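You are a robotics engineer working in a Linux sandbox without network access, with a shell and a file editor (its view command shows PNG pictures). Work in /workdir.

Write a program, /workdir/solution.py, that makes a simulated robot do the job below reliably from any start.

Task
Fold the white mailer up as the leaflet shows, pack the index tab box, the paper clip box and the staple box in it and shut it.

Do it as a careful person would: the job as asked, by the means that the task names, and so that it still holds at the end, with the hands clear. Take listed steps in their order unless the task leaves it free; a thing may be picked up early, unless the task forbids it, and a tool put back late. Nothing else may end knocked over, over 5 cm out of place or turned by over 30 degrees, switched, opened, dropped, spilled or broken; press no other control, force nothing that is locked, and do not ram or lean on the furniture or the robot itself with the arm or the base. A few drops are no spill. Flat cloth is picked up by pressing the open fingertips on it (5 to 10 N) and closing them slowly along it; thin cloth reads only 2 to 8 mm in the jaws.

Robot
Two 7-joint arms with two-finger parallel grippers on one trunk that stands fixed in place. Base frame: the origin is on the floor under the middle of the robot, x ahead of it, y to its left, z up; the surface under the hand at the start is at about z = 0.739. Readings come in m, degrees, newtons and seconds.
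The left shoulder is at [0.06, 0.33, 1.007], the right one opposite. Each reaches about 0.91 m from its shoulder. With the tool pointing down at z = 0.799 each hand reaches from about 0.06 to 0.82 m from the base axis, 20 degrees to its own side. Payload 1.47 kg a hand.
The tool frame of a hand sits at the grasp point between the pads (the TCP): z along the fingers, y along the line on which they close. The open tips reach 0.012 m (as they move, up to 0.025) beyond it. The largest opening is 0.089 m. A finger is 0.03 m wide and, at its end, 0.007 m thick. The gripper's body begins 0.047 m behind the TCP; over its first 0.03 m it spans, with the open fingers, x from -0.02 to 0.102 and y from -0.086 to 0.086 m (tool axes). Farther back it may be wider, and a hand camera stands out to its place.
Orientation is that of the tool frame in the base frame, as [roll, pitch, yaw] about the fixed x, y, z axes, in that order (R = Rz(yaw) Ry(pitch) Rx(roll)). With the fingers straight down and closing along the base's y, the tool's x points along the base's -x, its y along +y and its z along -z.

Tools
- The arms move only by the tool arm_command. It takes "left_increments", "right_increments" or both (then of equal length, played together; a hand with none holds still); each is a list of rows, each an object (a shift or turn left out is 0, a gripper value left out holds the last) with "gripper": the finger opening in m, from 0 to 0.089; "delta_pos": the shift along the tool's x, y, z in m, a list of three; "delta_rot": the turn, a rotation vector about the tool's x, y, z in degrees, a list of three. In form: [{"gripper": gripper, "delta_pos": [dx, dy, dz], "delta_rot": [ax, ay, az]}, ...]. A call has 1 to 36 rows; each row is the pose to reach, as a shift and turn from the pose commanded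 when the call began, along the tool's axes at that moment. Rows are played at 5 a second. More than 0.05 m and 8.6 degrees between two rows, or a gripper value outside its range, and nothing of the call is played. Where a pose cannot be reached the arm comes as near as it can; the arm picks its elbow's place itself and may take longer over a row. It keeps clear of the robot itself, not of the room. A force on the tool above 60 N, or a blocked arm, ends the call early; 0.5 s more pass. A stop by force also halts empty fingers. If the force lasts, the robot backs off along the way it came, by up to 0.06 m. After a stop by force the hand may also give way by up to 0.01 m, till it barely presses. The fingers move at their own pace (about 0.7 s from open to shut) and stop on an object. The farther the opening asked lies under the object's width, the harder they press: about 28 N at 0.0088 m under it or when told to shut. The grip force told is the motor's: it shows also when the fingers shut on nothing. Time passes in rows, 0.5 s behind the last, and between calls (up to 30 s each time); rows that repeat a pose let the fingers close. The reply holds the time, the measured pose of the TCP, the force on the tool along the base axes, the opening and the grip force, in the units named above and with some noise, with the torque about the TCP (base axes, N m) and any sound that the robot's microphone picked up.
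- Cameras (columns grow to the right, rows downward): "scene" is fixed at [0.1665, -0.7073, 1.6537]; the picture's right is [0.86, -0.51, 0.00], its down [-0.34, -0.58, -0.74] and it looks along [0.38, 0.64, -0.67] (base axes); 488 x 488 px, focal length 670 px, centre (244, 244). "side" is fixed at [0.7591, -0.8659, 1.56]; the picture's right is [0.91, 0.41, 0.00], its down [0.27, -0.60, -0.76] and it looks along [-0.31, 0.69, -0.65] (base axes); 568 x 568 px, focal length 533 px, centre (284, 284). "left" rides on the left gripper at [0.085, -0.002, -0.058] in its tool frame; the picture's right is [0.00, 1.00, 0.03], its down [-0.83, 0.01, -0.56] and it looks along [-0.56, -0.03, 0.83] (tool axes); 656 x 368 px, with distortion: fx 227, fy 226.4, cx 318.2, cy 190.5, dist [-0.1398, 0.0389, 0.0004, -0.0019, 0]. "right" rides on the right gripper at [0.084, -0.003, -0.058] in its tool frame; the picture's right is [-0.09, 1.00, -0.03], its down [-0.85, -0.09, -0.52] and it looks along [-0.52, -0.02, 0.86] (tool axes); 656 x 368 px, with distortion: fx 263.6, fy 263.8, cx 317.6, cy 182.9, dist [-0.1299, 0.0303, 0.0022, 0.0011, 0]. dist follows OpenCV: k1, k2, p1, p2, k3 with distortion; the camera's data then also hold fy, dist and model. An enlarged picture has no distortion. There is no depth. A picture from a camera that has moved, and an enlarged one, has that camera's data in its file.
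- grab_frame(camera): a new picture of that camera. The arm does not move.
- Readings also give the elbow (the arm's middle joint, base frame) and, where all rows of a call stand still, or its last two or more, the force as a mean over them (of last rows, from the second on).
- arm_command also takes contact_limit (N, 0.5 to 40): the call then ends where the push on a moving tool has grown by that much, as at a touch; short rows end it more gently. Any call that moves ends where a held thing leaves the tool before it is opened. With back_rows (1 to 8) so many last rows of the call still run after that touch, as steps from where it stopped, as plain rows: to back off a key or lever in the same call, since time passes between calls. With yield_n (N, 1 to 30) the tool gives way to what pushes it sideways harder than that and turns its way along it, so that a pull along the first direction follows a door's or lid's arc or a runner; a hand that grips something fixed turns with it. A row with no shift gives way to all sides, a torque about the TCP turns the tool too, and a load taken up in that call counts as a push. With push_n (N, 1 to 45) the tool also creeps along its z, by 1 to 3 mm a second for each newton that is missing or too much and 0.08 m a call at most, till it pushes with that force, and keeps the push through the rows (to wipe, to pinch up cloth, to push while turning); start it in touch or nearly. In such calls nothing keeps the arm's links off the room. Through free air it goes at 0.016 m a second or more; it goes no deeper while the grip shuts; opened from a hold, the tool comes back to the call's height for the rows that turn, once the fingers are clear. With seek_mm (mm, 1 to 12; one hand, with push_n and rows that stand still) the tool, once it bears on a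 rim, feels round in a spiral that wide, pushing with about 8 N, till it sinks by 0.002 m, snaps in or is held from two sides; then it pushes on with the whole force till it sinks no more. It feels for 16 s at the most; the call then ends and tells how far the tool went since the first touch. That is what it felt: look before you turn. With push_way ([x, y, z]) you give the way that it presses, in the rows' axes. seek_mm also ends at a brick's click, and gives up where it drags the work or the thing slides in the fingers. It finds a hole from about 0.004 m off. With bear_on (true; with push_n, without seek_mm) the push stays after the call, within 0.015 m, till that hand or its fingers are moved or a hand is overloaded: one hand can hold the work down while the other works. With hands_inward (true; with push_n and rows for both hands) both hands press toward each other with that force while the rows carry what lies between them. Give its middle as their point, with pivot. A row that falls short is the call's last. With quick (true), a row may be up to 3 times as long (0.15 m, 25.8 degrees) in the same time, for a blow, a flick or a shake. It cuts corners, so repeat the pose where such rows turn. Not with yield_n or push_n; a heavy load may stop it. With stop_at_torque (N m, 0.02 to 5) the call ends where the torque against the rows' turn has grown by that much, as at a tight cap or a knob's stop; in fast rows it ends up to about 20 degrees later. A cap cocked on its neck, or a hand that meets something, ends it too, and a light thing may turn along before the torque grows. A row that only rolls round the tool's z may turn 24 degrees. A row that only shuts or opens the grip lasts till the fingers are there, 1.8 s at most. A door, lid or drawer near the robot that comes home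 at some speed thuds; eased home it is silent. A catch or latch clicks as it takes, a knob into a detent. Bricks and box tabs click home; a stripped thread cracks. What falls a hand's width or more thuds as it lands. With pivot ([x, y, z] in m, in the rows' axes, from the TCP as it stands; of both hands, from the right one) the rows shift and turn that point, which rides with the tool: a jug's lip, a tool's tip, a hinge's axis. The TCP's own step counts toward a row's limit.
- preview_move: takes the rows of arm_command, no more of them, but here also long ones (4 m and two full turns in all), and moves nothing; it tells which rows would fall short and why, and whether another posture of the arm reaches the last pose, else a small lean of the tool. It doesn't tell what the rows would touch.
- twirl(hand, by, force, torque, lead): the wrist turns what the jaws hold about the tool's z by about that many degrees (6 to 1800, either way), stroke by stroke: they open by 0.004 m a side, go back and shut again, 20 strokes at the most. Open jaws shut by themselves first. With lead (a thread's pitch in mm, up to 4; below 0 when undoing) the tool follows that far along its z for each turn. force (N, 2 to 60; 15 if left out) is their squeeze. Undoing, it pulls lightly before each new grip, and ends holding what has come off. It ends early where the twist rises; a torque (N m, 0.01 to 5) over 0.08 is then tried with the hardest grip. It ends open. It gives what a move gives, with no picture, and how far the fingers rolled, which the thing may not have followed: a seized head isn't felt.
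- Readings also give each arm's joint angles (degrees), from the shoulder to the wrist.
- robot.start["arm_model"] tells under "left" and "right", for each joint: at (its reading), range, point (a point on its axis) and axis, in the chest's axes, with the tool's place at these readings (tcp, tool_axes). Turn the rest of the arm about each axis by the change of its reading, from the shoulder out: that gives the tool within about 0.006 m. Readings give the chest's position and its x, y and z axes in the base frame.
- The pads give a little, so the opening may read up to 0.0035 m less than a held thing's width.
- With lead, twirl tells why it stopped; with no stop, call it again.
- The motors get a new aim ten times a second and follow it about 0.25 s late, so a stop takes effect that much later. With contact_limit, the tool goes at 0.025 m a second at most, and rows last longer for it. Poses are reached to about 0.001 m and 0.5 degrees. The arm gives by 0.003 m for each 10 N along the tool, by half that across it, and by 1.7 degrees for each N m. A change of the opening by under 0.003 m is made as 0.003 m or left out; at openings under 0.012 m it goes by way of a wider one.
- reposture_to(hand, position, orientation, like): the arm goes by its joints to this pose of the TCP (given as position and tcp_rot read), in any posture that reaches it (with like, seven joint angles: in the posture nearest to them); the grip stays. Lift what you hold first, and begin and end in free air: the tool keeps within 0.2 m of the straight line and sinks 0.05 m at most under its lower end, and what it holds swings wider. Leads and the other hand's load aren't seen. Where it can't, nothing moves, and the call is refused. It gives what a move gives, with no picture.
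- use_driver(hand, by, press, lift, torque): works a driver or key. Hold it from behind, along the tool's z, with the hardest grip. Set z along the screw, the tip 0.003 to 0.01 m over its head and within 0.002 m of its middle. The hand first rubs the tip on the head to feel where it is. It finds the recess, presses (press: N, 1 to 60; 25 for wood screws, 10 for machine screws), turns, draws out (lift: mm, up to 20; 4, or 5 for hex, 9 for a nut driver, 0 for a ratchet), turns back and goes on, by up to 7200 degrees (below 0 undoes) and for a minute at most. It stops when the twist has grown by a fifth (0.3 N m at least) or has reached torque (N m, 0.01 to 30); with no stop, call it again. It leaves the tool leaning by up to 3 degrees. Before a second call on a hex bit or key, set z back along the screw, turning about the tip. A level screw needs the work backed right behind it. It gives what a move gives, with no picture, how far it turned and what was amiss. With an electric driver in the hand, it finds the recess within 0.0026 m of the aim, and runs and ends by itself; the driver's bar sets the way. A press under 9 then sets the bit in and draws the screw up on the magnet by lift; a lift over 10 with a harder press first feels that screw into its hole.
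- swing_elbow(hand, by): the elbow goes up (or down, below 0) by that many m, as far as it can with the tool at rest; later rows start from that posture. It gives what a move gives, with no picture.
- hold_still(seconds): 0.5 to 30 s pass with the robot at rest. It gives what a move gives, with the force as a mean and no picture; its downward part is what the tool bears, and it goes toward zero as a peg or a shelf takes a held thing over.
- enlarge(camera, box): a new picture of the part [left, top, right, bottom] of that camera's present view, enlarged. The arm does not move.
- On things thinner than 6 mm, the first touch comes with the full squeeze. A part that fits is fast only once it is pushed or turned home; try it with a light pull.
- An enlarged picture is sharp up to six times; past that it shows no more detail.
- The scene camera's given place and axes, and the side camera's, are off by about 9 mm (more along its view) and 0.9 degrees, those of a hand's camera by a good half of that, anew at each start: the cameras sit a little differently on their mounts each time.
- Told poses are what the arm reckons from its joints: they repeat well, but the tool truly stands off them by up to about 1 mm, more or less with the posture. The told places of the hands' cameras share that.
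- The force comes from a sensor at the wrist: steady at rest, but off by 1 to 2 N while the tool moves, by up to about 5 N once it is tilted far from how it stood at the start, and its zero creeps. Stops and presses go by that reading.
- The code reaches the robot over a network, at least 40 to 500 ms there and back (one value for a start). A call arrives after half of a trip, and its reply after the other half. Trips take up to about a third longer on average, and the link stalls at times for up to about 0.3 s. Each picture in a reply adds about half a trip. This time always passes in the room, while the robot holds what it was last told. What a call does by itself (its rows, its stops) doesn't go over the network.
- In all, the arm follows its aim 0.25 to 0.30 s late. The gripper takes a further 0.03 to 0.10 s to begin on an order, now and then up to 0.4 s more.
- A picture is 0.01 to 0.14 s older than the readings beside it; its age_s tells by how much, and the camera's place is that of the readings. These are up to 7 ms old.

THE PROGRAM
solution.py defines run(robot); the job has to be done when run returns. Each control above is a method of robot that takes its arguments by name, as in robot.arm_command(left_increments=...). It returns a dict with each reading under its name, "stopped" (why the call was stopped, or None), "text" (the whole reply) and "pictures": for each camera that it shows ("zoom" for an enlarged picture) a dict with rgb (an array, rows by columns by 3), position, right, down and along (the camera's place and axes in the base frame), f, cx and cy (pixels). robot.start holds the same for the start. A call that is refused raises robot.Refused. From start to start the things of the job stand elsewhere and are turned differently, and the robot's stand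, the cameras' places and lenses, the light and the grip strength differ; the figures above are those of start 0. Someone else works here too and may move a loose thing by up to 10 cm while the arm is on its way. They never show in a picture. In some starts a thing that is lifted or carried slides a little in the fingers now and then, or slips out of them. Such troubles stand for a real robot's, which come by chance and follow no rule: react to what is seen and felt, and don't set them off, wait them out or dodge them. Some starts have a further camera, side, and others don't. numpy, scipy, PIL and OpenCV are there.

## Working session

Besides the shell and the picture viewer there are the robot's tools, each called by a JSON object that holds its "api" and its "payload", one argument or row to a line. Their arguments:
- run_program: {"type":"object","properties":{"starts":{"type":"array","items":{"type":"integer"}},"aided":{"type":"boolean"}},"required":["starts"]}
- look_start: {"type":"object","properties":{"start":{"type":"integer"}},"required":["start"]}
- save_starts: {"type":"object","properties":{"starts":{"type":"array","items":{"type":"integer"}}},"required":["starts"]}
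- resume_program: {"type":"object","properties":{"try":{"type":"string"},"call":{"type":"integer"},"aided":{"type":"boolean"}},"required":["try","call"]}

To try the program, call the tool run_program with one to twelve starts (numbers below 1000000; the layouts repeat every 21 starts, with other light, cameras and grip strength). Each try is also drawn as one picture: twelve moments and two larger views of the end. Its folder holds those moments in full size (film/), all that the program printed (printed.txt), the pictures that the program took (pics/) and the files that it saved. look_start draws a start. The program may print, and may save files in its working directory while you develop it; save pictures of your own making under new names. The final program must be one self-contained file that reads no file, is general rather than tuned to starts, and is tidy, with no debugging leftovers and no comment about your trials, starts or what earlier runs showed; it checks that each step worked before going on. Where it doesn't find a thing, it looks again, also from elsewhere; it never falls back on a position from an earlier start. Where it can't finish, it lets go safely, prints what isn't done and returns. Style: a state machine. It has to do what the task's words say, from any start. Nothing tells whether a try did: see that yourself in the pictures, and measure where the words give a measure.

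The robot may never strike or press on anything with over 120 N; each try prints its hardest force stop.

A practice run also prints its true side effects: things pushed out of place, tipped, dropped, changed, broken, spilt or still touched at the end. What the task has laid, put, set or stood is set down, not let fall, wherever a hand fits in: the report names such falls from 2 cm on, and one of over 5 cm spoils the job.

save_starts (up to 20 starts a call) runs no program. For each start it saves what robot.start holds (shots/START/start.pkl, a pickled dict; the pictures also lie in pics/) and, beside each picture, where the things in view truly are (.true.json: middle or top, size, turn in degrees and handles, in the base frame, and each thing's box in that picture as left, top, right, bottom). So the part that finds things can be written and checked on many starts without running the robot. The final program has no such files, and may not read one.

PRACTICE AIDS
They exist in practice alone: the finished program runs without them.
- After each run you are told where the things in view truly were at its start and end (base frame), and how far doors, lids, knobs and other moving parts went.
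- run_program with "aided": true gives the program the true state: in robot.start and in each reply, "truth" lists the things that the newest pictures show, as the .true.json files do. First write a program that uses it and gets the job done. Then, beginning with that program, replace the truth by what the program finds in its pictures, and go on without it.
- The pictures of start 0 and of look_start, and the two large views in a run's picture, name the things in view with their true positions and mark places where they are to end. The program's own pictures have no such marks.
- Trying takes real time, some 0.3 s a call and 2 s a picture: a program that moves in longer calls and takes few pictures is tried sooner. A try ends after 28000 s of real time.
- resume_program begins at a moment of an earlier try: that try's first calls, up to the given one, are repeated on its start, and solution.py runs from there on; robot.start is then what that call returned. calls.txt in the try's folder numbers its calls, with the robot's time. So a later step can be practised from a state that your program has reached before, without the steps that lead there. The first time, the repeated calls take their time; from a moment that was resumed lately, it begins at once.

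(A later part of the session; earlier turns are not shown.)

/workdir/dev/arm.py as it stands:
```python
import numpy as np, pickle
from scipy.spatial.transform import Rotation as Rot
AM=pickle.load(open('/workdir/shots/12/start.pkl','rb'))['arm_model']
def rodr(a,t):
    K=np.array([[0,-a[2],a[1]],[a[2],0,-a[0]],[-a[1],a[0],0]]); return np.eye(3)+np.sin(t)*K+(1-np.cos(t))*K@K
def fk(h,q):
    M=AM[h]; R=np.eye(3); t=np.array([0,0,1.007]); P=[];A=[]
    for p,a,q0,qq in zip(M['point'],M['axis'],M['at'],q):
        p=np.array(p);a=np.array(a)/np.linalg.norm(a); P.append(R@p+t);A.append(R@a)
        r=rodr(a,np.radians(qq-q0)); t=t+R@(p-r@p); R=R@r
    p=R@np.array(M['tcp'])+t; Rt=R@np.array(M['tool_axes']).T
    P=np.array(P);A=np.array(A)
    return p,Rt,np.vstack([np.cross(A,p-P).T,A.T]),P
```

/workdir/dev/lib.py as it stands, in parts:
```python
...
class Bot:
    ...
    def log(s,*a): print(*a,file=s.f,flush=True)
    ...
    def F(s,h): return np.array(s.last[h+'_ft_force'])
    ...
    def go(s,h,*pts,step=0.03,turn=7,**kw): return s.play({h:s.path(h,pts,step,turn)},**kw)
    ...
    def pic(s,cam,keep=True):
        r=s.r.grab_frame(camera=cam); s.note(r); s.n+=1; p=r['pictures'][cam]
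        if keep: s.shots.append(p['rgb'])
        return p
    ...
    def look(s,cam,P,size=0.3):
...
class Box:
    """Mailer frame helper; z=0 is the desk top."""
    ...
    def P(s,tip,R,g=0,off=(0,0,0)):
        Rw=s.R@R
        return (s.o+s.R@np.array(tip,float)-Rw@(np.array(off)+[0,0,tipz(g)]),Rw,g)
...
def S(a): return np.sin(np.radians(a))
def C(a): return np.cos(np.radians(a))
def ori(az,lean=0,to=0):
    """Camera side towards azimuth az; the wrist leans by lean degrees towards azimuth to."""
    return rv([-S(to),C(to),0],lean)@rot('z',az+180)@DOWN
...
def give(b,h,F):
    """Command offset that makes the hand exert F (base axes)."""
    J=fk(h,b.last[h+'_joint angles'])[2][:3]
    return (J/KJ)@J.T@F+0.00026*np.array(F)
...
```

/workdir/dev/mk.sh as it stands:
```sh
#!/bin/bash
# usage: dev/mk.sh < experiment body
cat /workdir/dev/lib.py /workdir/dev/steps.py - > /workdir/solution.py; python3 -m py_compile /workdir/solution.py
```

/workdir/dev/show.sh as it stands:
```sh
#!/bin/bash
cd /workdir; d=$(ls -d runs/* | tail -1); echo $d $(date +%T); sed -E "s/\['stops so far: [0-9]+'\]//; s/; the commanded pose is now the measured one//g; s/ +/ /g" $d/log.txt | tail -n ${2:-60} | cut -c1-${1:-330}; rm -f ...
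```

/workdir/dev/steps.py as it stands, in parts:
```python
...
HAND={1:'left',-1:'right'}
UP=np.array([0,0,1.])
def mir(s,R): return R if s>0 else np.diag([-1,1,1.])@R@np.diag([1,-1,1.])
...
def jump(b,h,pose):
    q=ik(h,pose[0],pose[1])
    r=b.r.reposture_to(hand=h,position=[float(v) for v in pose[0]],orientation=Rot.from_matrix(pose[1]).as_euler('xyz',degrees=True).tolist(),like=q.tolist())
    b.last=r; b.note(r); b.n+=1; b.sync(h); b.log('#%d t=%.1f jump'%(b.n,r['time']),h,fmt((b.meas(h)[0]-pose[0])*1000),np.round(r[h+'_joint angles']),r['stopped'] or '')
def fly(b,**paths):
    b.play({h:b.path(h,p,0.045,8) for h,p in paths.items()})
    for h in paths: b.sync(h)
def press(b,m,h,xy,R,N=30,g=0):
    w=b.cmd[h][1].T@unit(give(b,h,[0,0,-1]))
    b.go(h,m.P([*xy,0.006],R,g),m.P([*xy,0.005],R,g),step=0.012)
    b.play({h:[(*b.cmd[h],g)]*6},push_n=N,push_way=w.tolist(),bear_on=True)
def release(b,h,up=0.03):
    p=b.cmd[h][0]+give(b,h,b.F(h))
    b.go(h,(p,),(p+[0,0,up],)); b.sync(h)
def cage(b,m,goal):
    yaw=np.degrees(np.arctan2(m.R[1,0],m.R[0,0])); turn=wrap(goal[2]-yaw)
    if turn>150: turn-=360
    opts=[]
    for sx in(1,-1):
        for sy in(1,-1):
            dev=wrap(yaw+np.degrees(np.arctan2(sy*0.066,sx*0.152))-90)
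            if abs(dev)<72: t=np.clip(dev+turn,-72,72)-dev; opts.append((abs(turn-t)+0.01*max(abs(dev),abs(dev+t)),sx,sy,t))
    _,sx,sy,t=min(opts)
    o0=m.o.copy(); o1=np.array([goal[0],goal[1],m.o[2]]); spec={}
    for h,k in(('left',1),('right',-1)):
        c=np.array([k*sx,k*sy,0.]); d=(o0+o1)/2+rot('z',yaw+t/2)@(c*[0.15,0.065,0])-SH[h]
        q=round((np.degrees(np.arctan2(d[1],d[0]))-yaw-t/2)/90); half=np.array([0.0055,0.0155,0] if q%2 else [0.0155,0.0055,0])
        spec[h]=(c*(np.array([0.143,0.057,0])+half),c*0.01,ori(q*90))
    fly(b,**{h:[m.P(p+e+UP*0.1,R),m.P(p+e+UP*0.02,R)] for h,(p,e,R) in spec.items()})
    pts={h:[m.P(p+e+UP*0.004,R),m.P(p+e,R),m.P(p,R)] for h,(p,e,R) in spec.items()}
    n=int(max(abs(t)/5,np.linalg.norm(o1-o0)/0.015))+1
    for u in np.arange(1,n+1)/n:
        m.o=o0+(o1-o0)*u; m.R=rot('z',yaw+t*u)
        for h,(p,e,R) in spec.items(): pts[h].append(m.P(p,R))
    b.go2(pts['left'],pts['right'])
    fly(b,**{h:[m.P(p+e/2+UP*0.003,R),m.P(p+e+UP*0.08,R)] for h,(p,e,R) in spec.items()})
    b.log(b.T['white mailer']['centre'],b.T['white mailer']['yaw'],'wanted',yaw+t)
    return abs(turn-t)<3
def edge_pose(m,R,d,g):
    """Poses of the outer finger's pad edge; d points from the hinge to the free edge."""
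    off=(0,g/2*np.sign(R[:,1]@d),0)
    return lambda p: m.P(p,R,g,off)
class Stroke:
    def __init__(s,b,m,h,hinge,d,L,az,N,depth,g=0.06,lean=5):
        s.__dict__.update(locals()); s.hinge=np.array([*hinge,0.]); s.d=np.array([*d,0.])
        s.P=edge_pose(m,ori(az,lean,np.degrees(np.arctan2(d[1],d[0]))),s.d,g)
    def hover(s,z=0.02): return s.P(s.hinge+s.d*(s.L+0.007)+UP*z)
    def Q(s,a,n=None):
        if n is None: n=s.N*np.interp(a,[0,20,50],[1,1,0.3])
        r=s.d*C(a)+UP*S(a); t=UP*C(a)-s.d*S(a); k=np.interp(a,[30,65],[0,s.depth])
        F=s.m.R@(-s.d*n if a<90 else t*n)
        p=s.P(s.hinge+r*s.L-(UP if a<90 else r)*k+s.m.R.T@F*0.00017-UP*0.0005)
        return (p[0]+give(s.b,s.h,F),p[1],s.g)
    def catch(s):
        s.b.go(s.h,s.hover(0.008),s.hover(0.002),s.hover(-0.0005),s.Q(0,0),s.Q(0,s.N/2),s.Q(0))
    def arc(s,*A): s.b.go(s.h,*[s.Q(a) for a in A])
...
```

View /tmp/m.png

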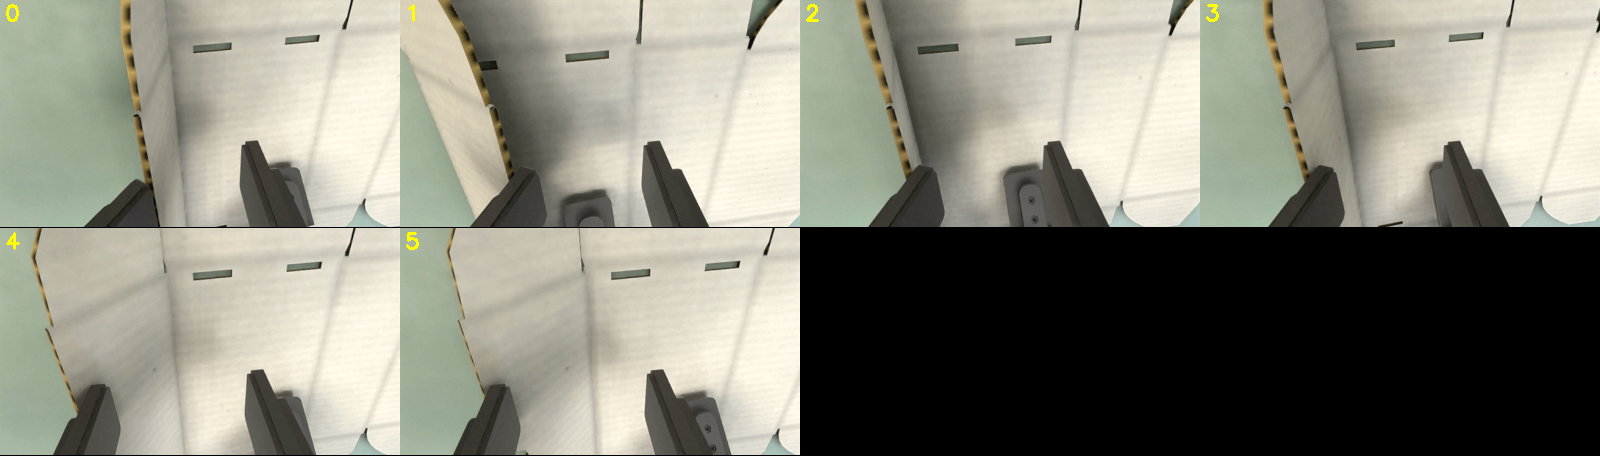

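```bash
cd /workdir && ls runs/015_start16/pics runs/014_start16/pics | grep png | tr '\n' ' '; python3 - <<'E'
import cv2,glob,numpy as np
f=sorted(glob.glob('runs/015_start16/pics/*zoom*.png'))
a=[cv2.imread(x) for x in (f[0],f[4])]
a=np.hstack(a); a=(255*(a/255)**0.6).astype(np.uint8)
cv2.imwrite('/tmp/m.png',a)
E
```

```text
000_left.png 000_right.png 000_scene.png 000_side.png 017_zoom.png 031_zoom.png 043_zoom.png 044_zoom.png 034_scene.png 035_zoom.png 037_zoom.png 039_zoom.png 041_zoom.png 045_zoom.png 047_zoom.png 
```

View /tmp/m.png

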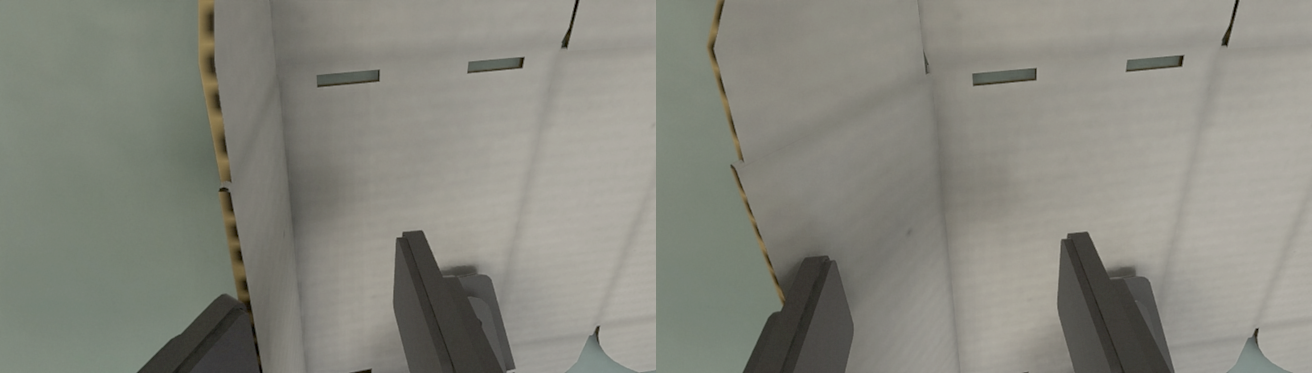

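```bash
cd /workdir
dev/mk.sh <<'E'
def ex(b):
    b.pic('scene',False); m=Box(b); b.g['right']=0.06
    release(b,'left'); RH=ori(-90,45,0)
    R=ori(180); P=lambda a,r=0.052: m.P([-0.045,-0.054-r*C(a)-0.006,0.0035+r*S(a)],R,0)
    fly(b,left=[m.P([0.04,0.04,0.03],RH)],right=[m.P([-0.045,-0.11,0.1],R,0),m.P([-0.045,-0.11,0.045],R,0)])
    press(b,m,'left',(0.04,0.04),RH,15)
    b.go('right',*[P(a) for a in range(60,141,10)])
    for a in(150,160,170,176): b.go('right',P(a))
    b.look('scene',m.o+m.R@[0,0.0,0.02],0.3)
    b.go('right',*[P(a) for a in range(170,70,-10)],m.P([-0.045,-0.1,0.06],R,0))
    b.r.hold_still(seconds=10)
    b.look('scene',m.o+m.R@[0,0.0,0.02],0.3)
E
```

```text
(no output)
```

{"api": "resume_program", "payload": {
  "try": "014_start16",
  "call": 32,
  "aided": true
}}

```text
start 16: the program ran to its end; ended at 99 s after 15 calls; force stops 0; side effects: starter box right front ear is still touched; starter box is still touched; picture: runs/016_start16/film.png
truly, at the start (base frame, m): white mailer middle [0.547, 0.064, 0.747], turned 75.0 degrees; index tab box middle [0.861, -0.062, 0.754], turned -39.0 degrees; white mailer inside top [0.543, 0.065, 0.749], turned 75.0 degrees; paper clip box middle [0.587, 0.354, 0.754], turned 56.0 degrees; staple box middle [0.793, -0.363, 0.754], turned -168.0 degrees; white mailer right outer wall middle [0.58, 0.185, 0.747], turned to -0.0 degrees (shut 90.0, open 0.0); white mailer right wall top middle [0.59, 0.22, 0.747], turned to 0.0 degrees (shut 90.0, open 0.0); white mailer right back ear middle [0.495, 0.196, 0.747], turned to 0.0 degrees (shut 90.0, open 0.0); white mailer right inner wall middle [0.599, 0.254, 0.747], turned to 0.0 degrees (shut 90.0, open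 0.0); white mailer right front ear middle [0.659, 0.151, 0.747], turned to -0.0 degrees (shut 90.0, open 0.0); white mailer right lid wing middle [0.409, 0.211, 0.747], turned to 0.0 degrees (shut 90.0, open 0.0); white mailer back wall middle [0.463, 0.087, 0.747], turned to -0.0 degrees (shut 90.0, open 0.0); white mailer front wall middle [0.63, 0.041, 0.747], turned to 0.0 degrees (shut 90.0, open 0.0); white mailer left inner wall middle [0.495, -0.126, 0.747], turned to 0.0 degrees (shut 90.0, open 0.0); white mailer lid middle [0.381, 0.109, 0.747], turned to -0.0 degrees (shut 90.0, open 0.0); white mailer left wall top middle [0.504, -0.092, 0.747], turned to 0.0 degrees (shut 90.0, open 0.0)
truly, at the end (base frame, m): white mailer middle [0.543, 0.056, 0.747], turned 74.0 degrees; index tab box middle [0.861, -0.062, 0.754], turned -39.0 degrees; white mailer inside top [0.539, 0.057, 0.749], turned 74.0 degrees; paper clip box middle [0.587, 0.354, 0.754], turned 56.0 degrees; staple box middle [0.793, -0.363, 0.754], turned -168.0 degrees; white mailer right back ear middle [0.492, 0.188, 0.749], turned to 0.0 degrees (shut 90.0, open 0.0); white mailer back wall middle [0.46, 0.079, 0.749], turned to 3.1 degrees (shut 90.0, open 0.0); white mailer front wall middle [0.587, 0.043, 0.778], turned to 105.8 degrees (shut 90.0, open 0.0); white mailer right outer wall middle [0.577, 0.177, 0.747], turned to 0.0 degrees (shut 90.0, open 0.0); white mailer left front ear middle [0.571, -0.065, 0.781], turned to -38.7 degrees (shut 90.0, open 0.0); white mailer right front ear middle [0.628, 0.146, 0.78], turned to -30.5 degrees (shut 90.0, open 0.0); white mailer right wall top middle [0.587, 0.211, 0.747], turned to -0.0 degrees (shut 90.0, open 0.0); white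 mailer right lid wing middle [0.407, 0.204, 0.753], turned to 0.0 degrees (shut 90.0, open 0.0); white mailer lid middle [0.378, 0.102, 0.753], turned to -0.1 degrees (shut 90.0, open 0.0); white mailer left outer wall middle [0.509, -0.066, 0.747], turned to 0.0 degrees (shut 90.0, open 0.0); white mailer right inner wall middle [0.597, 0.245, 0.747], turned to -0.0 degrees (shut 90.0, open 0.0)
truly, parts that move: white mailer right outer wall turns from 90 (shut) to 0 (open) degrees: -0 at the start, -0 to -0 on the way, 0 at the end; white mailer right wall top turns from 90 (shut) to 0 (open) degrees: 0 at the start, 0 to 0 on the way, -0 at the end; white mailer right back ear turns from 90 (shut) to 0 (open) degrees: 0 at the start, 0 to 0 on the way, 0 at the end; white mailer right inner wall turns from 90 (shut) to 0 (open) degrees: 0 at the start, 0 to 0 on the way, -0 at the end; white mailer right front ear turns from 90 (shut) to 0 (open) degrees: -0 at the start, -78.9 to -0 on the way, -30.5 at the end; white mailer right lid wing turns from 90 (shut) to 0 (open) degrees: 0 at the start, 0 to 0 on the way, 0 at the end; white mailer back wall turns from 90 (shut) to 0 (open) degrees: -0 at the start, -0 to 3.1 on the way, 3.1 at the end; white mailer front wall turns from 90 (shut) to 0 (open) degrees: 0 at the start, 0 to 161.8 on the way, 105.8 at the end
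```

```bash
cd /workdir && dev/show.sh 200
```

```text
runs/016_start16 16:42:34
#2 t=73.6 L(18.2 22.6 35.8) e(-4.4 2.1 -17.8) F(-0.2 0.2 -0.2) | bw=3 fw=63 lfe=-1 rfe=-1
#3 t=75.0 L(40.2 40.2 30.0) e(-0.2 0.2 0.1) F(0.0 0.1 -0.1) R(-45.2 -110.6 44.6) e(0.6 -0.1 -0.4) F(-0.1 0.0 -0.1) | bw=3 fw=63 lfe=-1 rfe=-1
#4 t=76.5 L(40.5 39.2 6.4) e(0.9 0.4 1.4) F(-0.3 1.0 2.5) | bw=3 fw=63 lfe=-1 rfe=-1
#5 t=78.5 L(40.5 39.3 6.4) e(0.8 0.4 1.3) F(-2.1 1.4 16.4) | bw=3 fw=63 lfe=-1 rfe=-1
#6 t=81.0 R(-44.5 -20.4 38.8) e(0.2 0.2 1.9) F(2.8 0.5 1.1) | bw=3 fw=135 lfe=-1 rfe=-5
#7 t=81.8 R(-44.3 -17.5 35.3) e(2.4 -0.2 5.8) F(4.5 -0.6 6.0) | bw=3 fw=139 lfe=-7 rfe=-9
#8 t=82.8 R(-44.0 -15.0 31.3) e(3.7 -0.1 10.0) F(2.4 -3.2 12.1) | bw=3 fw=144 lfe=-18 rfe=-19
#9 t=83.6 R(-43.1 -13.7 27.0) e(4.9 0.4 14.4) F(1.3 -4.2 19.0) | bw=3 fw=148 lfe=-29 rfe=-29
#10 t=84.5 R(-42.8 -9.0 17.2) e(1.2 1.8 10.1) F(-3.8 -7.7 33.6) | bw=3 fw=161 lfe=-73 rfe=-73
 pic 0 bw=3 fw=162 lfe=-79 rfe=-79
#13 t=88.2 R(-46.7 -95.8 44.9) e(-4.1 -0.4 -15.1) F(0.0 0.0 0.0) | bw=3 fw=106 lfe=-39 rfe=-31
 pic 1 bw=3 fw=106 lfe=-39 rfe=-30
```

```bash
cd /workdir
python3 - <<'E'
s=open('dev/steps.py').read()
a=s.index('        q=round((np.degrees'); z=s.index('    fly(b,**{h:[m.P(p+e+UP*0.1')
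s=s[:a]+'''        az=45*sx*sy; az+=180*round((np.degrees(np.arctan2(d[1],d[0]))-yaw-t/2-az)/180)
        spec[h]=(c*np.array([0.1575,0.0715,0]),c*0.01,ori(az))
'''+s[z:s.index('class Stroke')]+'''class Stroke:
    def __init__(s,b,m,h,hinge,d,L,az,N,sag=0,g=0.06,lean=5):
        s.__dict__.update(locals()); s.hinge=np.array([*hinge,0.]); s.d=np.array([*d,0.])
        s.P=edge_pose(m,ori(az,lean,np.degrees(np.arctan2(d[1],d[0]))),s.d,g)
    def at(s,u,z): return s.P(s.hinge+s.d*u+UP*z)
    def hover(s,z=0.02): return s.at(s.L+0.007,z)
    def Q(s,a,n):
        r=s.d*C(a)+UP*S(a); t=UP*C(a)-s.d*S(a); F=s.m.R@(-r*n+t*min(0.2,a*0.017)/s.L)
        p=s.P(s.hinge+r*(s.L-0.00017*n-s.sag*(a/30)**2))
        return (p[0]+give(s.b,s.h,F),p[1],s.g)
    def pry(s,top):
        b,h,N=s.b,s.h,s.N; F0=b.F(h)
        b.go(h,s.hover(0.008),s.hover(0.002),s.hover(0),s.Q(0,0),s.Q(0,N/2),s.Q(0,N))
        for i in range(2):
            f=(b.F(h)-F0)@s.m.R@s.d
            if abs(f-N)<0.2*N: break
            s.L-=np.clip((N-f)*0.00065,-0.003,0.003); b.go(h,s.Q(0,N))
        b.go(h,*[s.Q(top*u,N) for u in(.05,.12,.22,.34,.48,.64,.82,1)])
        b.go(h,s.Q(top*.85,N*.7),s.Q(top*.65,N/2),s.Q(top*.5,N/4),s.P(s.hinge+(s.L+0.01)*(s.d*C(top*.4)+UP*S(top*.4))),s.hover(0.004))
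    def E(s,a,D,press=0.002):
        r=s.d*C(a)+UP*S(a)
        return s.P(s.hinge+r*(s.L-s.sag*min(1,a/30))-(UP if a<90 else r)*D-s.d*press+UP*0.0015)
def back_wall(b,m,top=142):
    RH=ori(-90,50,-10)
    k=Stroke(b,m,'right',(0.0,0.054),(0,1),0.229,0,6,0.004)
    fly(b,left=[m.P([0.08,-0.028,0.03],RH)],right=[k.hover(0.08),k.hover()])
    press(b,m,'left',(0.08,-0.028),RH,25)
    k.pry(32); D=0.02
    b.go('right',*[k.E(a,D) for a in(6,8,11,15,20,26,33,41,50)])
    b.go('right',*[k.E(a,D) for a in range(59,125,9)])
    b.go('right',*[k.E(a,D) for a in(130,136,top)])
    b.look('scene',m.o+m.R@[0,0.0,0.08],0.5)
    b.go('right',*[k.E(a,D) for a in range(top-8,55,-8)])
    fly(b,right=[k.at(0.15,0.26)])
def front_wall(b,m,top=140):
    release(b,'left')
    RH=ori(-90,45,0)
    k=Stroke(b,m,'right',(-0.045,-0.054),(0,-1),0.065,180,12)
    fly(b,left=[m.P([0.02,0.022,0.03],RH)],right=[m.P([-0.18,0.1,0.27],ori(-45),0.06),m.P([-0.15,-0.05,0.2],ori(-135),0.06),k.hover(0.1),k.hover()])
    press(b,m,'left',(0.02,0.022),RH)
    k.pry(42); D=0.012
    b.go('right',*[k.E(a,D) for a in np.linspace(15,top,13)])
    b.go('right',*[k.E(a,D) for a in(125,110,95,80,65,55)],k.at(0.05,0.08))
def lean_ori(s,lean,to=0): return mir(s,ori(180+to,lean,to))
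def ear(b,m,s,f,wall=70,top=160):
    """f=+1: back ear, -1: front ear"""
    h=HAND[s]; u=np.array([0,f*C(wall),S(wall)]); n=np.array([0,-f*S(wall),C(wall)]); X=np.array([s,0,0.])
    o=np.array([s*0.0905,f*0.054,0.0015]); R=lean_ori(s,50)
    def Q(e,rho=0.036,out=0.009):
        p=o+u*0.018+(X*C(e)+n*S(e))*rho-(n*C(e)-X*S(e))*out
        return m.P(p,R)
    fly(b,**{h:[m.P([s*0.17,f*0.09,0.06],R),m.P([s*0.15,f*0.09,0.025],R)]})
    b.go(h,Q(0,0.036,0.022),*[Q(e) for e in range(0,91,15)])
    b.go(h,*[Q(e) for e in np.linspace(105,top,5)])
    b.look('side',m.o+m.R@[s*0.06,0.0,0.03],0.3)
    b.go(h,*[Q(e) for e in(140,120,100)],m.P([s*0.1,0,0.04],R),m.P([s*0.14,0,0.07],R))
E
cat dev/steps.py | grep -c Stroke; python3 - <<'E'
E
```

```text
3  File "<stdin>", line 5
    '''+s[z:s.index('class Stroke')]+'''class Stroke:
                                     ^
SyntaxError: unterminated triple-quoted string literal (detected at line 60)
```

```bash
cd /workdir && python3 - <<'EOF'
s=open('dev/steps.py').read()
a=s.index('        q=round((np.degrees'); z=s.index('    fly(b,**{h:[m.P(p+e+UP*0.1')
s=s[:a]+'''        az=45*sx*sy; az+=180*round((np.degrees(np.arctan2(d[1],d[0]))-yaw-t/2-az)/180)
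        spec[h]=(c*np.array([0.1575,0.0715,0]),c*0.01,ori(az))
'''+s[z:s.index('class Stroke')]
open('dev/s1_base.py','w').write(s)
EOF
rm dev/steps.py; sed -i 's#/workdir/dev/steps.py#/workdir/dev/s[0-9]_*.py#' dev/mk.sh
cat > dev/s2_walls.py <<'EOF'
class Stroke:
    def __init__(s,b,m,h,hinge,d,L,az,N,sag=0,g=0.06,lean=5):
        s.__dict__.update(locals()); s.hinge=np.array([*hinge,0.]); s.d=np.array([*d,0.])
        s.P=edge_pose(m,ori(az,lean,np.degrees(np.arctan2(d[1],d[0]))),s.d,g)
    def at(s,u,z): return s.P(s.hinge+s.d*u+UP*z)
    def hover(s,z=0.02): return s.at(s.L+0.007,z)
    def Q(s,a,n):
        r=s.d*C(a)+UP*S(a); t=UP*C(a)-s.d*S(a); F=s.m.R@(-r*n+t*min(0.2,a*0.017)/s.L)
        p=s.P(s.hinge+r*(s.L-0.00017*n-s.sag*(a/30)**2))
        return (p[0]+give(s.b,s.h,F),p[1],s.g)
    def pry(s,top):
        b,h,N=s.b,s.h,s.N; F0=b.F(h)
        b.go(h,s.hover(0.008),s.hover(0.002),s.hover(0),s.Q(0,0),s.Q(0,N/2),s.Q(0,N))
        for i in range(2):
            f=(b.F(h)-F0)@s.m.R@s.d
            if abs(f-N)<0.2*N: break
            s.L-=np.clip((N-f)*0.00065,-0.003,0.003); b.go(h,s.Q(0,N))
        b.go(h,*[s.Q(top*u,N) for u in(.05,.12,.22,.34,.48,.64,.82,1)])
        b.go(h,s.Q(top*.85,N*.7),s.Q(top*.65,N/2),s.Q(top*.5,N/4),s.P(s.hinge+(s.L+0.01)*(s.d*C(top*.4)+UP*S(top*.4))),s.hover(0.004))
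    def E(s,a,D,press=0.002):
        r=s.d*C(a)+UP*S(a)
        return s.P(s.hinge+r*(s.L-s.sag*min(1,a/30))-(UP if a<90 else r)*D-s.d*press+UP*0.0015)
def back_wall(b,m,top=142):
    RH=ori(-90,50,-10)
    k=Stroke(b,m,'right',(0.0,0.054),(0,1),0.229,0,6,0.004)
    fly(b,left=[m.P([0.08,-0.028,0.03],RH)],right=[k.hover(0.08),k.hover()])
    press(b,m,'left',(0.08,-0.028),RH,25)
    k.pry(32); D=0.02
    b.go('right',*[k.E(a,D) for a in(6,8,11,15,20,26,33,41,50)])
    b.go('right',*[k.E(a,D) for a in range(59,125,9)])
    b.go('right',*[k.E(a,D) for a in(130,136,top)])
    b.look('scene',m.o+m.R@[0,0.0,0.08],0.5)
    b.go('right',*[k.E(a,D) for a in range(top-8,55,-8)])
    fly(b,right=[k.at(0.15,0.26)])
def front_wall(b,m,top=140):
    release(b,'left')
    RH=ori(-90,45,0)
    k=Stroke(b,m,'right',(-0.045,-0.054),(0,-1),0.065,180,12)
    fly(b,left=[m.P([0.02,0.022,0.03],RH)],right=[m.P([-0.18,0.1,0.27],ori(-45),0.06),m.P([-0.15,-0.05,0.2],ori(-135),0.06),k.hover(0.1),k.hover()])
    press(b,m,'left',(0.02,0.022),RH)
    k.pry(42); D=0.012
    b.go('right',*[k.E(a,D) for a in np.linspace(15,top,13)])
    b.go('right',*[k.E(a,D) for a in(125,110,95,80,65,55)],k.at(0.05,0.08))
def lean_ori(s,lean,to=0): return mir(s,ori(180+to,lean,to))
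def ear(b,m,s,f,wall=70,top=160):
    """f=+1: back ear, -1: front ear"""
    h=HAND[s]; u=np.array([0,f*C(wall),S(wall)]); n=np.array([0,-f*S(wall),C(wall)]); X=np.array([s,0,0.])
    o=np.array([s*0.0905,f*0.054,0.0015]); R=lean_ori(s,50)
    def Q(e,rho=0.036,out=0.009):
        p=o+u*0.018+(X*C(e)+n*S(e))*rho-(n*C(e)-X*S(e))*out
        return m.P(p,R)
    fly(b,**{h:[m.P([s*0.17,f*0.09,0.06],R),m.P([s*0.15,f*0.09,0.025],R)]})
    b.go(h,Q(0,0.036,0.022),*[Q(e) for e in range(0,91,15)])
    b.go(h,*[Q(e) for e in np.linspace(105,top,5)])
    b.look('side',m.o+m.R@[s*0.06,0.0,0.03],0.3)
    b.go(h,*[Q(e) for e in(140,120,100)],m.P([s*0.1,0,0.04],R),m.P([s*0.14,0,0.07],R))
EOF
sed -i 's/RH=ori(-90,45,0)/RH=ori(180,50,0)/; s/\[0.02,0.022,0.03\]/[0.05,0.025,0.03]/; s/(0.02,0.022),RH/(0.05,0.025),RH/' dev/s2_walls.py
python3 - <<'EOF'
s=open('/workdir/dev/s1_base.py').read()
s=s.replace("b.go(h,m.P([*xy,0.006],R,g),m.P([*xy,0.005],R,g),step=0.012)","z=0.003+0.0155*abs(R[2,0])+0.005*abs(R[2,1])\n    b.go(h,m.P([*xy,z+0.002],R,g),m.P([*xy,z-0.001],R,g),step=0.012)")
open('/workdir/dev/s1_base.py','w').write(s)
EOF
dev/mk.sh <<'EOF'
def ex(b):
    m=Box(b)
    jump(b,'right',(np.array([0.45,-0.25,0.95]),ori(0)))
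    jump(b,'left',(np.array([0.45,0.25,0.95]),ori(0)))
    while not cage(b,m,(0.54,0,90)): m=Box(b)
    m=Box(b)
    back_wall(b,m); m=Box(b); front_wall(b,m); m=Box(b)
    fly(b,right=[m.P([-0.2,-0.09,0.1],ori(-90))])
    ear(b,m,-1,-1); ear(b,m,-1,1)
    b.look('scene',m.o+m.R@[0,0.0,0.05],0.4)
EOF
```

```text
(no output)
```

{"api": "run_program", "payload": {
  "starts": [16],
  "aided": true
}}

```text
start 16: the program ran to its end; ended at 89 s after 39 calls; force stops 0; side effects: starter box is still touched; picture: runs/017_start16/film.png
truly, at the start (base frame, m): white mailer middle [0.547, 0.064, 0.747], turned 75.0 degrees; index tab box middle [0.861, -0.062, 0.754], turned -39.0 degrees; white mailer inside top [0.543, 0.065, 0.749], turned 75.0 degrees; paper clip box middle [0.587, 0.354, 0.754], turned 56.0 degrees; staple box middle [0.793, -0.363, 0.754], turned -168.0 degrees; white mailer right outer wall middle [0.58, 0.185, 0.747], turned to -0.0 degrees (shut 90.0, open 0.0); white mailer right wall top middle [0.59, 0.22, 0.747], turned to 0.0 degrees (shut 90.0, open 0.0); white mailer right back ear middle [0.495, 0.196, 0.747], turned to 0.0 degrees (shut 90.0, open 0.0); white mailer right inner wall middle [0.599, 0.254, 0.747], turned to 0.0 degrees (shut 90.0, open 0.0); white mailer right front ear middle [0.659, 0.151, 0.747], turned to -0.0 degrees (shut 90.0, open 0.0); white mailer right lid wing middle [0.409, 0.211, 0.747], turned to 0.0 degrees (shut 90.0, open 0.0); white mailer back wall middle [0.463, 0.087, 0.747], turned to -0.0 degrees (shut 90.0, open 0.0); white mailer front wall middle [0.63, 0.041, 0.747], turned to 0.0 degrees (shut 90.0, open 0.0); white mailer left inner wall middle [0.495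, -0.126, 0.747], turned to 0.0 degrees (shut 90.0, open 0.0); white mailer lid middle [0.381, 0.109, 0.747], turned to -0.0 degrees (shut 90.0, open 0.0); white mailer left wall top middle [0.504, -0.092, 0.747], turned to 0.0 degrees (shut 90.0, open 0.0)
truly, at the end (base frame, m): white mailer middle [0.544, 0.056, 0.747], turned 75.0 degrees; index tab box middle [0.861, -0.062, 0.754], turned -39.0 degrees; white mailer inside top [0.54, 0.057, 0.749], turned 75.0 degrees; paper clip box middle [0.587, 0.354, 0.754], turned 56.0 degrees; staple box middle [0.793, -0.363, 0.754], turned -168.0 degrees; white mailer right back ear middle [0.5, 0.185, 0.77], turned to -0.1 degrees (shut 90.0, open 0.0); white mailer right outer wall middle [0.576, 0.177, 0.747], turned to 0.0 degrees (shut 90.0, open 0.0); white mailer back wall middle [0.47, 0.076, 0.771], turned to 46.2 degrees (shut 90.0, open 0.0); white mailer left wall top middle [0.501, -0.1, 0.747], turned to -0.0 degrees (shut 90.0, open 0.0); white mailer left outer wall middle [0.511, -0.066, 0.747], turned to 0.0 degrees (shut 90.0, open 0.0); white mailer left inner wall middle [0.492, -0.135, 0.747], turned to -0.0 degrees (shut 90.0, open 0.0); white mailer left front ear middle [0.568, -0.05, 0.786], turned to 76.2 degrees (shut 90.0, open 0.0); white mailer left back ear middle [0.461, -0.022, 0.785], turned to 72.8 degrees (shut 90.0, open 0.0); white mailer right wall top middle [0.586, 0.212, 0.747], turned to -0.0 degrees (shut 90.0, open 0.0); white mailer right front ear middle [0.643, 0.147, 0.772], turned to -4.0 degrees (shut 90.0, open 0.0); white mailer front wall middle [0.613, 0.037, 0.774], turned to 57.1 degrees (shut 90.0, open 0.0)
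truly, parts that move: white mailer right outer wall turns from 90 (shut) to 0 (open) degrees: -0 at the start, -0 to 0.1 on the way, 0 at the end; white mailer right wall top turns from 90 (shut) to 0 (open) degrees: 0 at the start, 0 to 0 on the way, -0 at the end; white mailer right back ear turns from 90 (shut) to 0 (open) degrees: 0 at the start, -0.1 to 0.1 on the way, -0.1 at the end; white mailer right inner wall turns from 90 (shut) to 0 (open) degrees: 0 at the start, 0 to 0 on the way, -0 at the end; white mailer right front ear turns from 90 (shut) to 0 (open) degrees: -0 at the start, -16.3 to 0.2 on the way, -4 at the end; white mailer right lid wing turns from 90 (shut) to 0 (open) degrees: 0 at the start, -21.5 to 0 on the way, -6.8 at the end; white mailer back wall turns from 90 (shut) to 0 (open) degrees: -0 at the start, -0 to 107.9 on the way, 46.2 at the end; white mailer front wall turns from 90 (shut) to 0 (open) degrees: 0 at the start, 0 to 121.2 on the way, 57.1 at the end
```

```bash
cd /workdir && dev/show.sh 200
```

```text
runs/017_start16 16:46:54
#1 t=4.0 jump right -0.4 -0.5 -0.2 [ 14. -13. -2. 133. -0. 59. 12.] 
#2 t=8.2 jump left 0.0 0.1 -0.1 [ 10. -12. 1. 133. 0. 59. 12.] 
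#3 t=11.1 L(166.8 81.0 19.6) e(0.4 -0.8 -0.4) F(0.1 -0.2 0.0) R(-167.0 -81.6 19.8) e(0.2 0.4 -0.2) F(0.1 0.1 0.0) | 
#4 t=13.4 L(158.1 71.9 2.7) e(-0.5 0.5 2.7) F(2.2 2.7 5.3) R(-156.9 -71.1 0.3) e(-0.4 0.6 0.3) F(0.1 0.4 0.2) | 
#5 t=14.9 L(167.9 82.5 80.5) e(-1.1 0.3 0.5) F(0.0 0.1 0.0) R(-167.7 -82.1 81.1) e(0.6 -0.2 1.1) F(0.2 0.1 0.2) | 
[0.545, 0.056, 0.747] 76.0 wanted 90.0
#6 t=19.2 L(80.6 -28.2 30.2) e(0.3 0.5 0.2) F(0.3 0.5 -0.2) R(0.3 261.3 21.7) e(-1.1 0.6 -0.9) F(0.0 0.2 0.3) o60.0 | 
#7 t=20.5 L(79.5 -28.4 8.5) e(0.2 -0.5 0.6) F(0.3 0.0 1.0) | 
#8 t=22.4 L(79.2 -28.3 7.0) e(-0.1 -0.6 -1.0) F(-3.0 0.1 27.1) | 
#9 t=24.3 R(-0.6 251.4 2.8) e(-3.7 0.6 -0.3) F(-5.7 1.0 0.4) o61.2 | 
#10 t=26.6 R(-1.1 212.2 120.5) e(-2.6 0.4 0.3) F(-4.5 -0.7 1.6) o61.2 | bw=12 l=24 tf=7
#11 t=29.3 R(0.5 259.0 6.9) e(1.2 0.2 0.3) F(-0.2 -0.2 0.6) o60.0 | l=4 tf=1
#12 t=32.2 R(0.3 166.3 156.9) e(0.5 0.2 0.3) F(-0.9 -0.2 -0.3) o60.4 | bw=17 l=42 tf=6
#13 t=36.9 R(0.2 -87.1 179.2) e(0.6 0.1 1.2) F(-0.1 -0.9 1.7) o60.0 | bw=89 l=45 tf=5
#14 t=38.2 R(0.2 -138.9 131.4) e(-0.4 0.3 0.9) F(-1.8 1.4 1.3) o60.9 | bw=108 l=45 rlw=-21 tf=7
 pic 0 bw=108 l=45 rlw=-22 tf=7
#16 t=41.8 R(0.4 127.0 183.1) e(0.8 0.3 0.3) F(0.4 0.1 0.1) o60.0 | bw=50 l=23 rlw=-7 tf=2
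#17 t=43.2 R(0.6 173.3 261.8) e(0.9 0.4 -0.8) F(0.2 -0.2 -0.3) o60.0 | bw=50 l=23 rlw=-7 tf=2
#18 t=44.5 L(78.8 -29.1 35.4) e(-3.8 2.9 -16.5) F(0.3 0.4 0.0) | bw=50 l=23 rlw=-7 tf=2
#19 t=51.2 L(49.7 25.0 30.1) e(-0.1 -0.2 0.0) F(0.1 0.2 0.0) R(-45.5 -95.9 23.6) e(-0.3 -0.4 1.0) F(0.1 0.2 0.0) o60.0 | bw=50 l=23 rlw=-7
#20 t=52.5 L(50.1 25.3 14.0) e(-0.3 0.1 0.3) F(0.2 0.2 0.1) | bw=49 l=23 rlw=-7
#21 t=54.4 L(50.5 25.5 13.3) e(-0.6 0.8 -0.7) F(-1.5 -0.1 32.2) | bw=49 l=23 rlw=-7
#22 t=56.3 R(-45.8 -86.6 2.9) e(6.7 -4.8 2.2) F(8.6 -2.4 0.2) o62.1 | bw=49 l=23 rlw=-7
#23 t=57.2 R(-46.2 -85.4 3.5) e(7.5 -5.4 2.9) F(9.9 -3.3 0.1) o62.1 | bw=49 fw=1 l=23 rlw=-7
#24 t=59.5 R(-47.8 -69.3 41.9) e(7.4 -5.7 4.3) F(8.7 -4.5 2.5) o62.1 | bw=49 fw=38 l=23 rlw=-7
#25 t=62.1 R(-45.4 -93.8 6.2) e(-0.5 -0.3 -0.4) F(0.0 0.1 -0.1) o60.0 | bw=49 fw=15 l=23 rlw=-7
#26 t=65.4 R(-43.6 8.0 47.8) e(8.3 -0.8 10.4) F(7.1 -2.7 10.9) o62.4 | bw=49 fw=121 l=23 rfe=-16 rlw=-7
#27 t=67.7 R(-45.6 -66.2 68.9) e(-7.2 1.3 -13.8) F(0.1 0.2 -0.1) o60.0 | bw=49 fw=62 l=23 rfe=-4 rlw=-7
#28 t=70.6 R(-199.5 -88.4 100.4) e(-1.4 1.0 0.4) F(-0.1 0.0 -0.1) | bw=49 fw=62 l=23 rfe=-4 rlw=-7
#29 t=74.1 R(-149.9 -91.5 24.9) e(1.5 -0.3 -0.1) F(-0.6 1.7 0.1) | bw=49 fw=62 rfe=-4 rlw=-7
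#30 t=76.4 R(-99.6 -26.1 31.3) e(-0.4 -0.1 0.6) F(-0.2 0.5 0.2) | bw=49 fw=69 lfe=91 rfe=-4
#31 t=78.1 R(-59.8 -40.7 25.8) e(-0.1 -0.0 0.3) F(-1.3 0.9 1.3) | bw=49 fw=57 lfe=148 rfe=-4 rlw=-7
 pic 1 bw=49 fw=57 lfe=148 rfe=-4 rlw=-7
#33 t=80.4 R(-140.1 1.3 69.8) e(-1.4 0.3 -0.2) F(-0.6 1.4 0.0) | bw=49 lfe=76 rfe=-4 rlw=-7
#34 t=82.1 R(-149.3 90.9 24.2) e(-0.7 0.9 -0.9) F(-0.4 1.4 0.0) | bw=49 rfe=-4 rlw=-7
#35 t=84.4 R(-100.0 25.5 31.8) e(0.6 -0.7 1.1) F(-1.1 0.7 0.1) | bw=58 lbe=90 lfe=76 rfe=-4
#36 t=86.1 R(-60.4 38.8 26.6) e(1.4 -1.1 1.1) F(0.6 0.6 0.8) | bw=47 fw=57 lbe=141 lfe=76 rfe=-4
 pic 2 bw=46 fw=57 lbe=141 lfe=76 rfe=-4
#38 t=88.4 R(-140.4 -0.0 70.7) e(-0.1 -0.3 0.7) F(-0.6 1.4 0.0) | bw=46 fw=57 lbe=73 lfe=76 rfe=-4
 pic 3 bw=46 fw=57 lbe=73 lfe=76 rfe=-4
```

View /tmp/m.png

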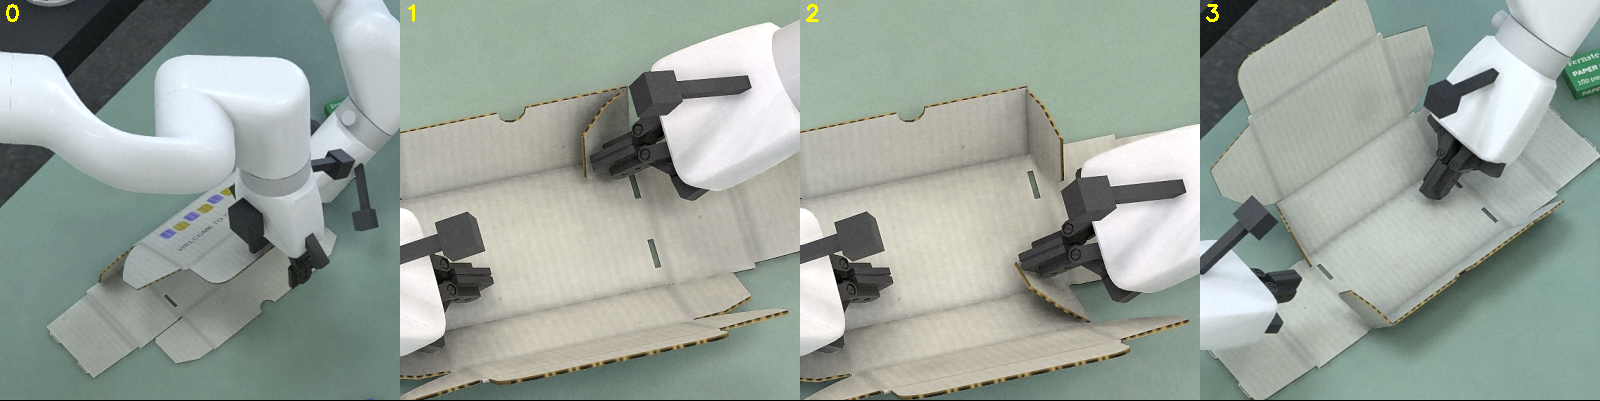

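```bash
cd /workdir && dev/mk.sh <<'EOF'
def ex(b):
    b.pic('scene',False); m=Box(b)
    R=m.R.T@b.cmd['left'][1]; az=np.degrees(np.arctan2(R[1,0],R[0,0])); R=ori(45+180*round((az-45)/180))
    p=np.array([0.1575,0.0715,0]); t=lambda: b.log(b.T['white mailer']['centre'],b.T['white mailer']['yaw'])
    fly(b,left=[m.P(p+[0.01,0.01,0.02],R)])
    b.go('left',m.P(p+[0.01,0.01,0.0],R),m.P(p,R),step=0.005)
    for i in range(1,5): b.go('left',m.P(p-np.array([0.005,0.001,0])*i,R),step=0.002); t()
    b.look('side',m.o+m.R@[0,0.07,0.0],0.6)
    b.go('left',m.P(p+[0,0,0.1],R))
    R=m.R.T@b.cmd['right'][1]; az=np.degrees(np.arctan2(R[1,0],R[0,0])); R=ori(45+180*round((az-45)/180)); m=Box(b); p=-p
    fly(b,right=[m.P(p+[-0.01,-0.01,0.02],R)])
    b.go('right',m.P(p+[-0.01,-0.01,0.0],R),m.P(p,R),step=0.005)
    for i in range(1,4): b.go('right',m.P(p+np.array([0.005,0.003,0])*i,R),step=0.002); t()
    b.go('right',m.P(p+np.array([0.005,0.003,0])*12,R),step=0.015); t()
EOF
```

```text
(no output)
```

{"api": "resume_program", "payload": {
  "try": "017_start16",
  "call": 5,
  "aided": true
}}

```text
start 16: the program ran to its end; ended at 35 s after 16 calls; force stops 0; side effects: starter box left front ear is still touched; starter box left side is still touched; picture: runs/018_start16/film.png
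truly, at the start (base frame, m): white mailer middle [0.547, 0.064, 0.747], turned 75.0 degrees; index tab box middle [0.861, -0.062, 0.754], turned -39.0 degrees; white mailer inside top [0.543, 0.065, 0.749], turned 75.0 degrees; paper clip box middle [0.587, 0.354, 0.754], turned 56.0 degrees; staple box middle [0.793, -0.363, 0.754], turned -168.0 degrees; white mailer right outer wall middle [0.58, 0.185, 0.747], turned to -0.0 degrees (shut 90.0, open 0.0); white mailer right wall top middle [0.59, 0.22, 0.747], turned to 0.0 degrees (shut 90.0, open 0.0); white mailer right back ear middle [0.495, 0.196, 0.747], turned to 0.0 degrees (shut 90.0, open 0.0); white mailer right inner wall middle [0.599, 0.254, 0.747], turned to 0.0 degrees (shut 90.0, open 0.0); white mailer right front ear middle [0.659, 0.151, 0.747], turned to -0.0 degrees (shut 90.0, open 0.0); white mailer right lid wing middle [0.409, 0.211, 0.747], turned to 0.0 degrees (shut 90.0, open 0.0); white mailer back wall middle [0.463, 0.087, 0.747], turned to -0.0 degrees (shut 90.0, open 0.0); white mailer front wall middle [0.63, 0.041, 0.747], turned to 0.0 degrees (shut 90.0, open 0.0); white mailer left inner wall middle [0.495, -0.126, 0.747], turned to 0.0 degrees (shut 90.0, open 0.0); white mailer lid middle [0.381, 0.109, 0.747], turned to -0.0 degrees (shut 90.0, open 0.0); white mailer left wall top middle [0.504, -0.092, 0.747], turned to 0.0 degrees (shut 90.0, open 0.0)
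truly, at the end (base frame, m): white mailer middle [0.536, 0.073, 0.747], turned 77.0 degrees; index tab box middle [0.861, -0.062, 0.754], turned -39.0 degrees; white mailer inside top [0.532, 0.074, 0.749], turned 77.0 degrees; paper clip box middle [0.587, 0.354, 0.754], turned 56.0 degrees; staple box middle [0.793, -0.363, 0.754], turned -168.0 degrees; white mailer left front ear middle [0.593, -0.057, 0.747], turned to -0.0 degrees (shut 90.0, open 0.0); white mailer left outer wall middle [0.507, -0.049, 0.747], turned to -0.0 degrees (shut 90.0, open 0.0); white mailer left wall top middle [0.499, -0.084, 0.747], turned to 0.1 degrees (shut 90.0, open 0.0); white mailer left inner wall middle [0.49, -0.118, 0.747], turned to 0.0 degrees (shut 90.0, open 0.0); white mailer front wall middle [0.62, 0.053, 0.747], turned to 0.0 degrees (shut 90.0, open 0.0); white mailer right back ear middle [0.48, 0.204, 0.747], turned to 0.0 degrees (shut 90.0, open 0.0); white mailer left back ear middle [0.427, -0.018, 0.747], turned to 0.0 degrees (shut 90.0, open 0.0); white mailer right outer wall middle [0.566, 0.196, 0.747], turned to 0.0 degrees (shut 90.0, open 0.0); white mailer right wall top middle [0.574, 0.231, 0.747], turned to 0.0 degrees (shut 90.0, open 0.0); white mailer right inner wall middle [0.582, 0.265, 0.747], turned to 0.0 degrees (shut 90.0, open 0.0); white mailer right lid wing middle [0.394, 0.216, 0.747], turned to 0.0 degrees (shut 90.0, open 0.0)
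truly, parts that move: white mailer right outer wall turns from 90 (shut) to 0 (open) degrees: -0 at the start, -0 to -0 on the way, 0 at the end; white mailer right wall top turns from 90 (shut) to 0 (open) degrees: 0 at the start, 0 to 0 on the way, 0 at the end; white mailer right back ear turns from 90 (shut) to 0 (open) degrees: 0 at the start, 0 to 0.1 on the way, 0 at the end; white mailer right inner wall turns from 90 (shut) to 0 (open) degrees: 0 at the start, 0 to 0 on the way, 0 at the end; white mailer right front ear turns from 90 (shut) to 0 (open) degrees: -0 at the start, -0 to -0 on the way, 0 at the end; white mailer right lid wing turns from 90 (shut) to 0 (open) degrees: 0 at the start, 0 to 0 on the way, 0 at the end; white mailer back wall turns from 90 (shut) to 0 (open) degrees: -0 at the start, -0 to -0 on the way, 0 at the end; white mailer front wall turns from 90 (shut) to 0 (open) degrees: 0 at the start, 0 to 0 on the way, 0 at the end
```

```bash
cd /workdir && dev/show.sh 200
```

```text
runs/018_start16 16:48:42
#2 t=16.5 L(167.5 80.7 19.1) e(0.9 -0.0 -0.9) F(0.0 0.0 0.1) | 
#3 t=18.6 L(157.2 71.7 0.7) e(-0.4 -0.3 0.7) F(0.1 -0.1 -0.2) | 
#4 t=19.9 L(152.6 70.9 1.3) e(-0.5 0.2 1.3) F(0.0 0.4 0.4) | 
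[0.544, 0.054, 0.747] 76.0
#5 t=21.2 L(149.0 69.1 2.6) e(0.6 1.3 2.6) F(-0.2 2.4 3.9) | 
[0.544, 0.053, 0.747] 76.0
#6 t=22.5 L(143.9 68.3 2.7) e(0.4 1.3 2.7) F(-0.4 2.5 3.9) | 
[0.544, 0.053, 0.747] 76.0
#7 t=23.8 L(138.9 67.6 2.8) e(0.1 1.3 2.8) F(0.0 2.4 4.0) | 
[0.544, 0.052, 0.747] 76.0
 pic 0 
#10 t=25.7 L(158.1 72.2 100.8) e(-0.6 0.7 0.8) F(0.1 0.0 0.1) | 
#11 t=27.0 R(-167.8 -81.4 19.3) e(-0.2 -0.3 -0.7) F(0.5 0.1 0.0) | 
#12 t=29.1 R(-157.8 -70.7 -0.2) e(-0.8 0.0 -0.2) F(0.3 -0.1 0.2) | 
#13 t=30.4 R(-152.4 -68.0 -0.4) e(-0.4 0.2 -0.4) F(0.2 -0.3 0.2) | 
[0.543, 0.055, 0.747] 76.0
#14 t=31.7 R(-146.9 -65.6 0.3) e(0.3 0.6 0.3) F(0.2 -0.1 0.6) | 
[0.541, 0.061, 0.747] 76.0
#15 t=33.0 R(-142.6 -62.4 1.2) e(-0.1 -0.0 1.2) F(0.6 -1.1 1.7) | 
[0.539, 0.066, 0.747] 76.0
#16 t=34.5 R(-97.7 -35.9 2.8) e(0.3 -0.2 2.8) F(0.6 -3.8 7.1) | 
[0.536, 0.073, 0.747] 77.0
```

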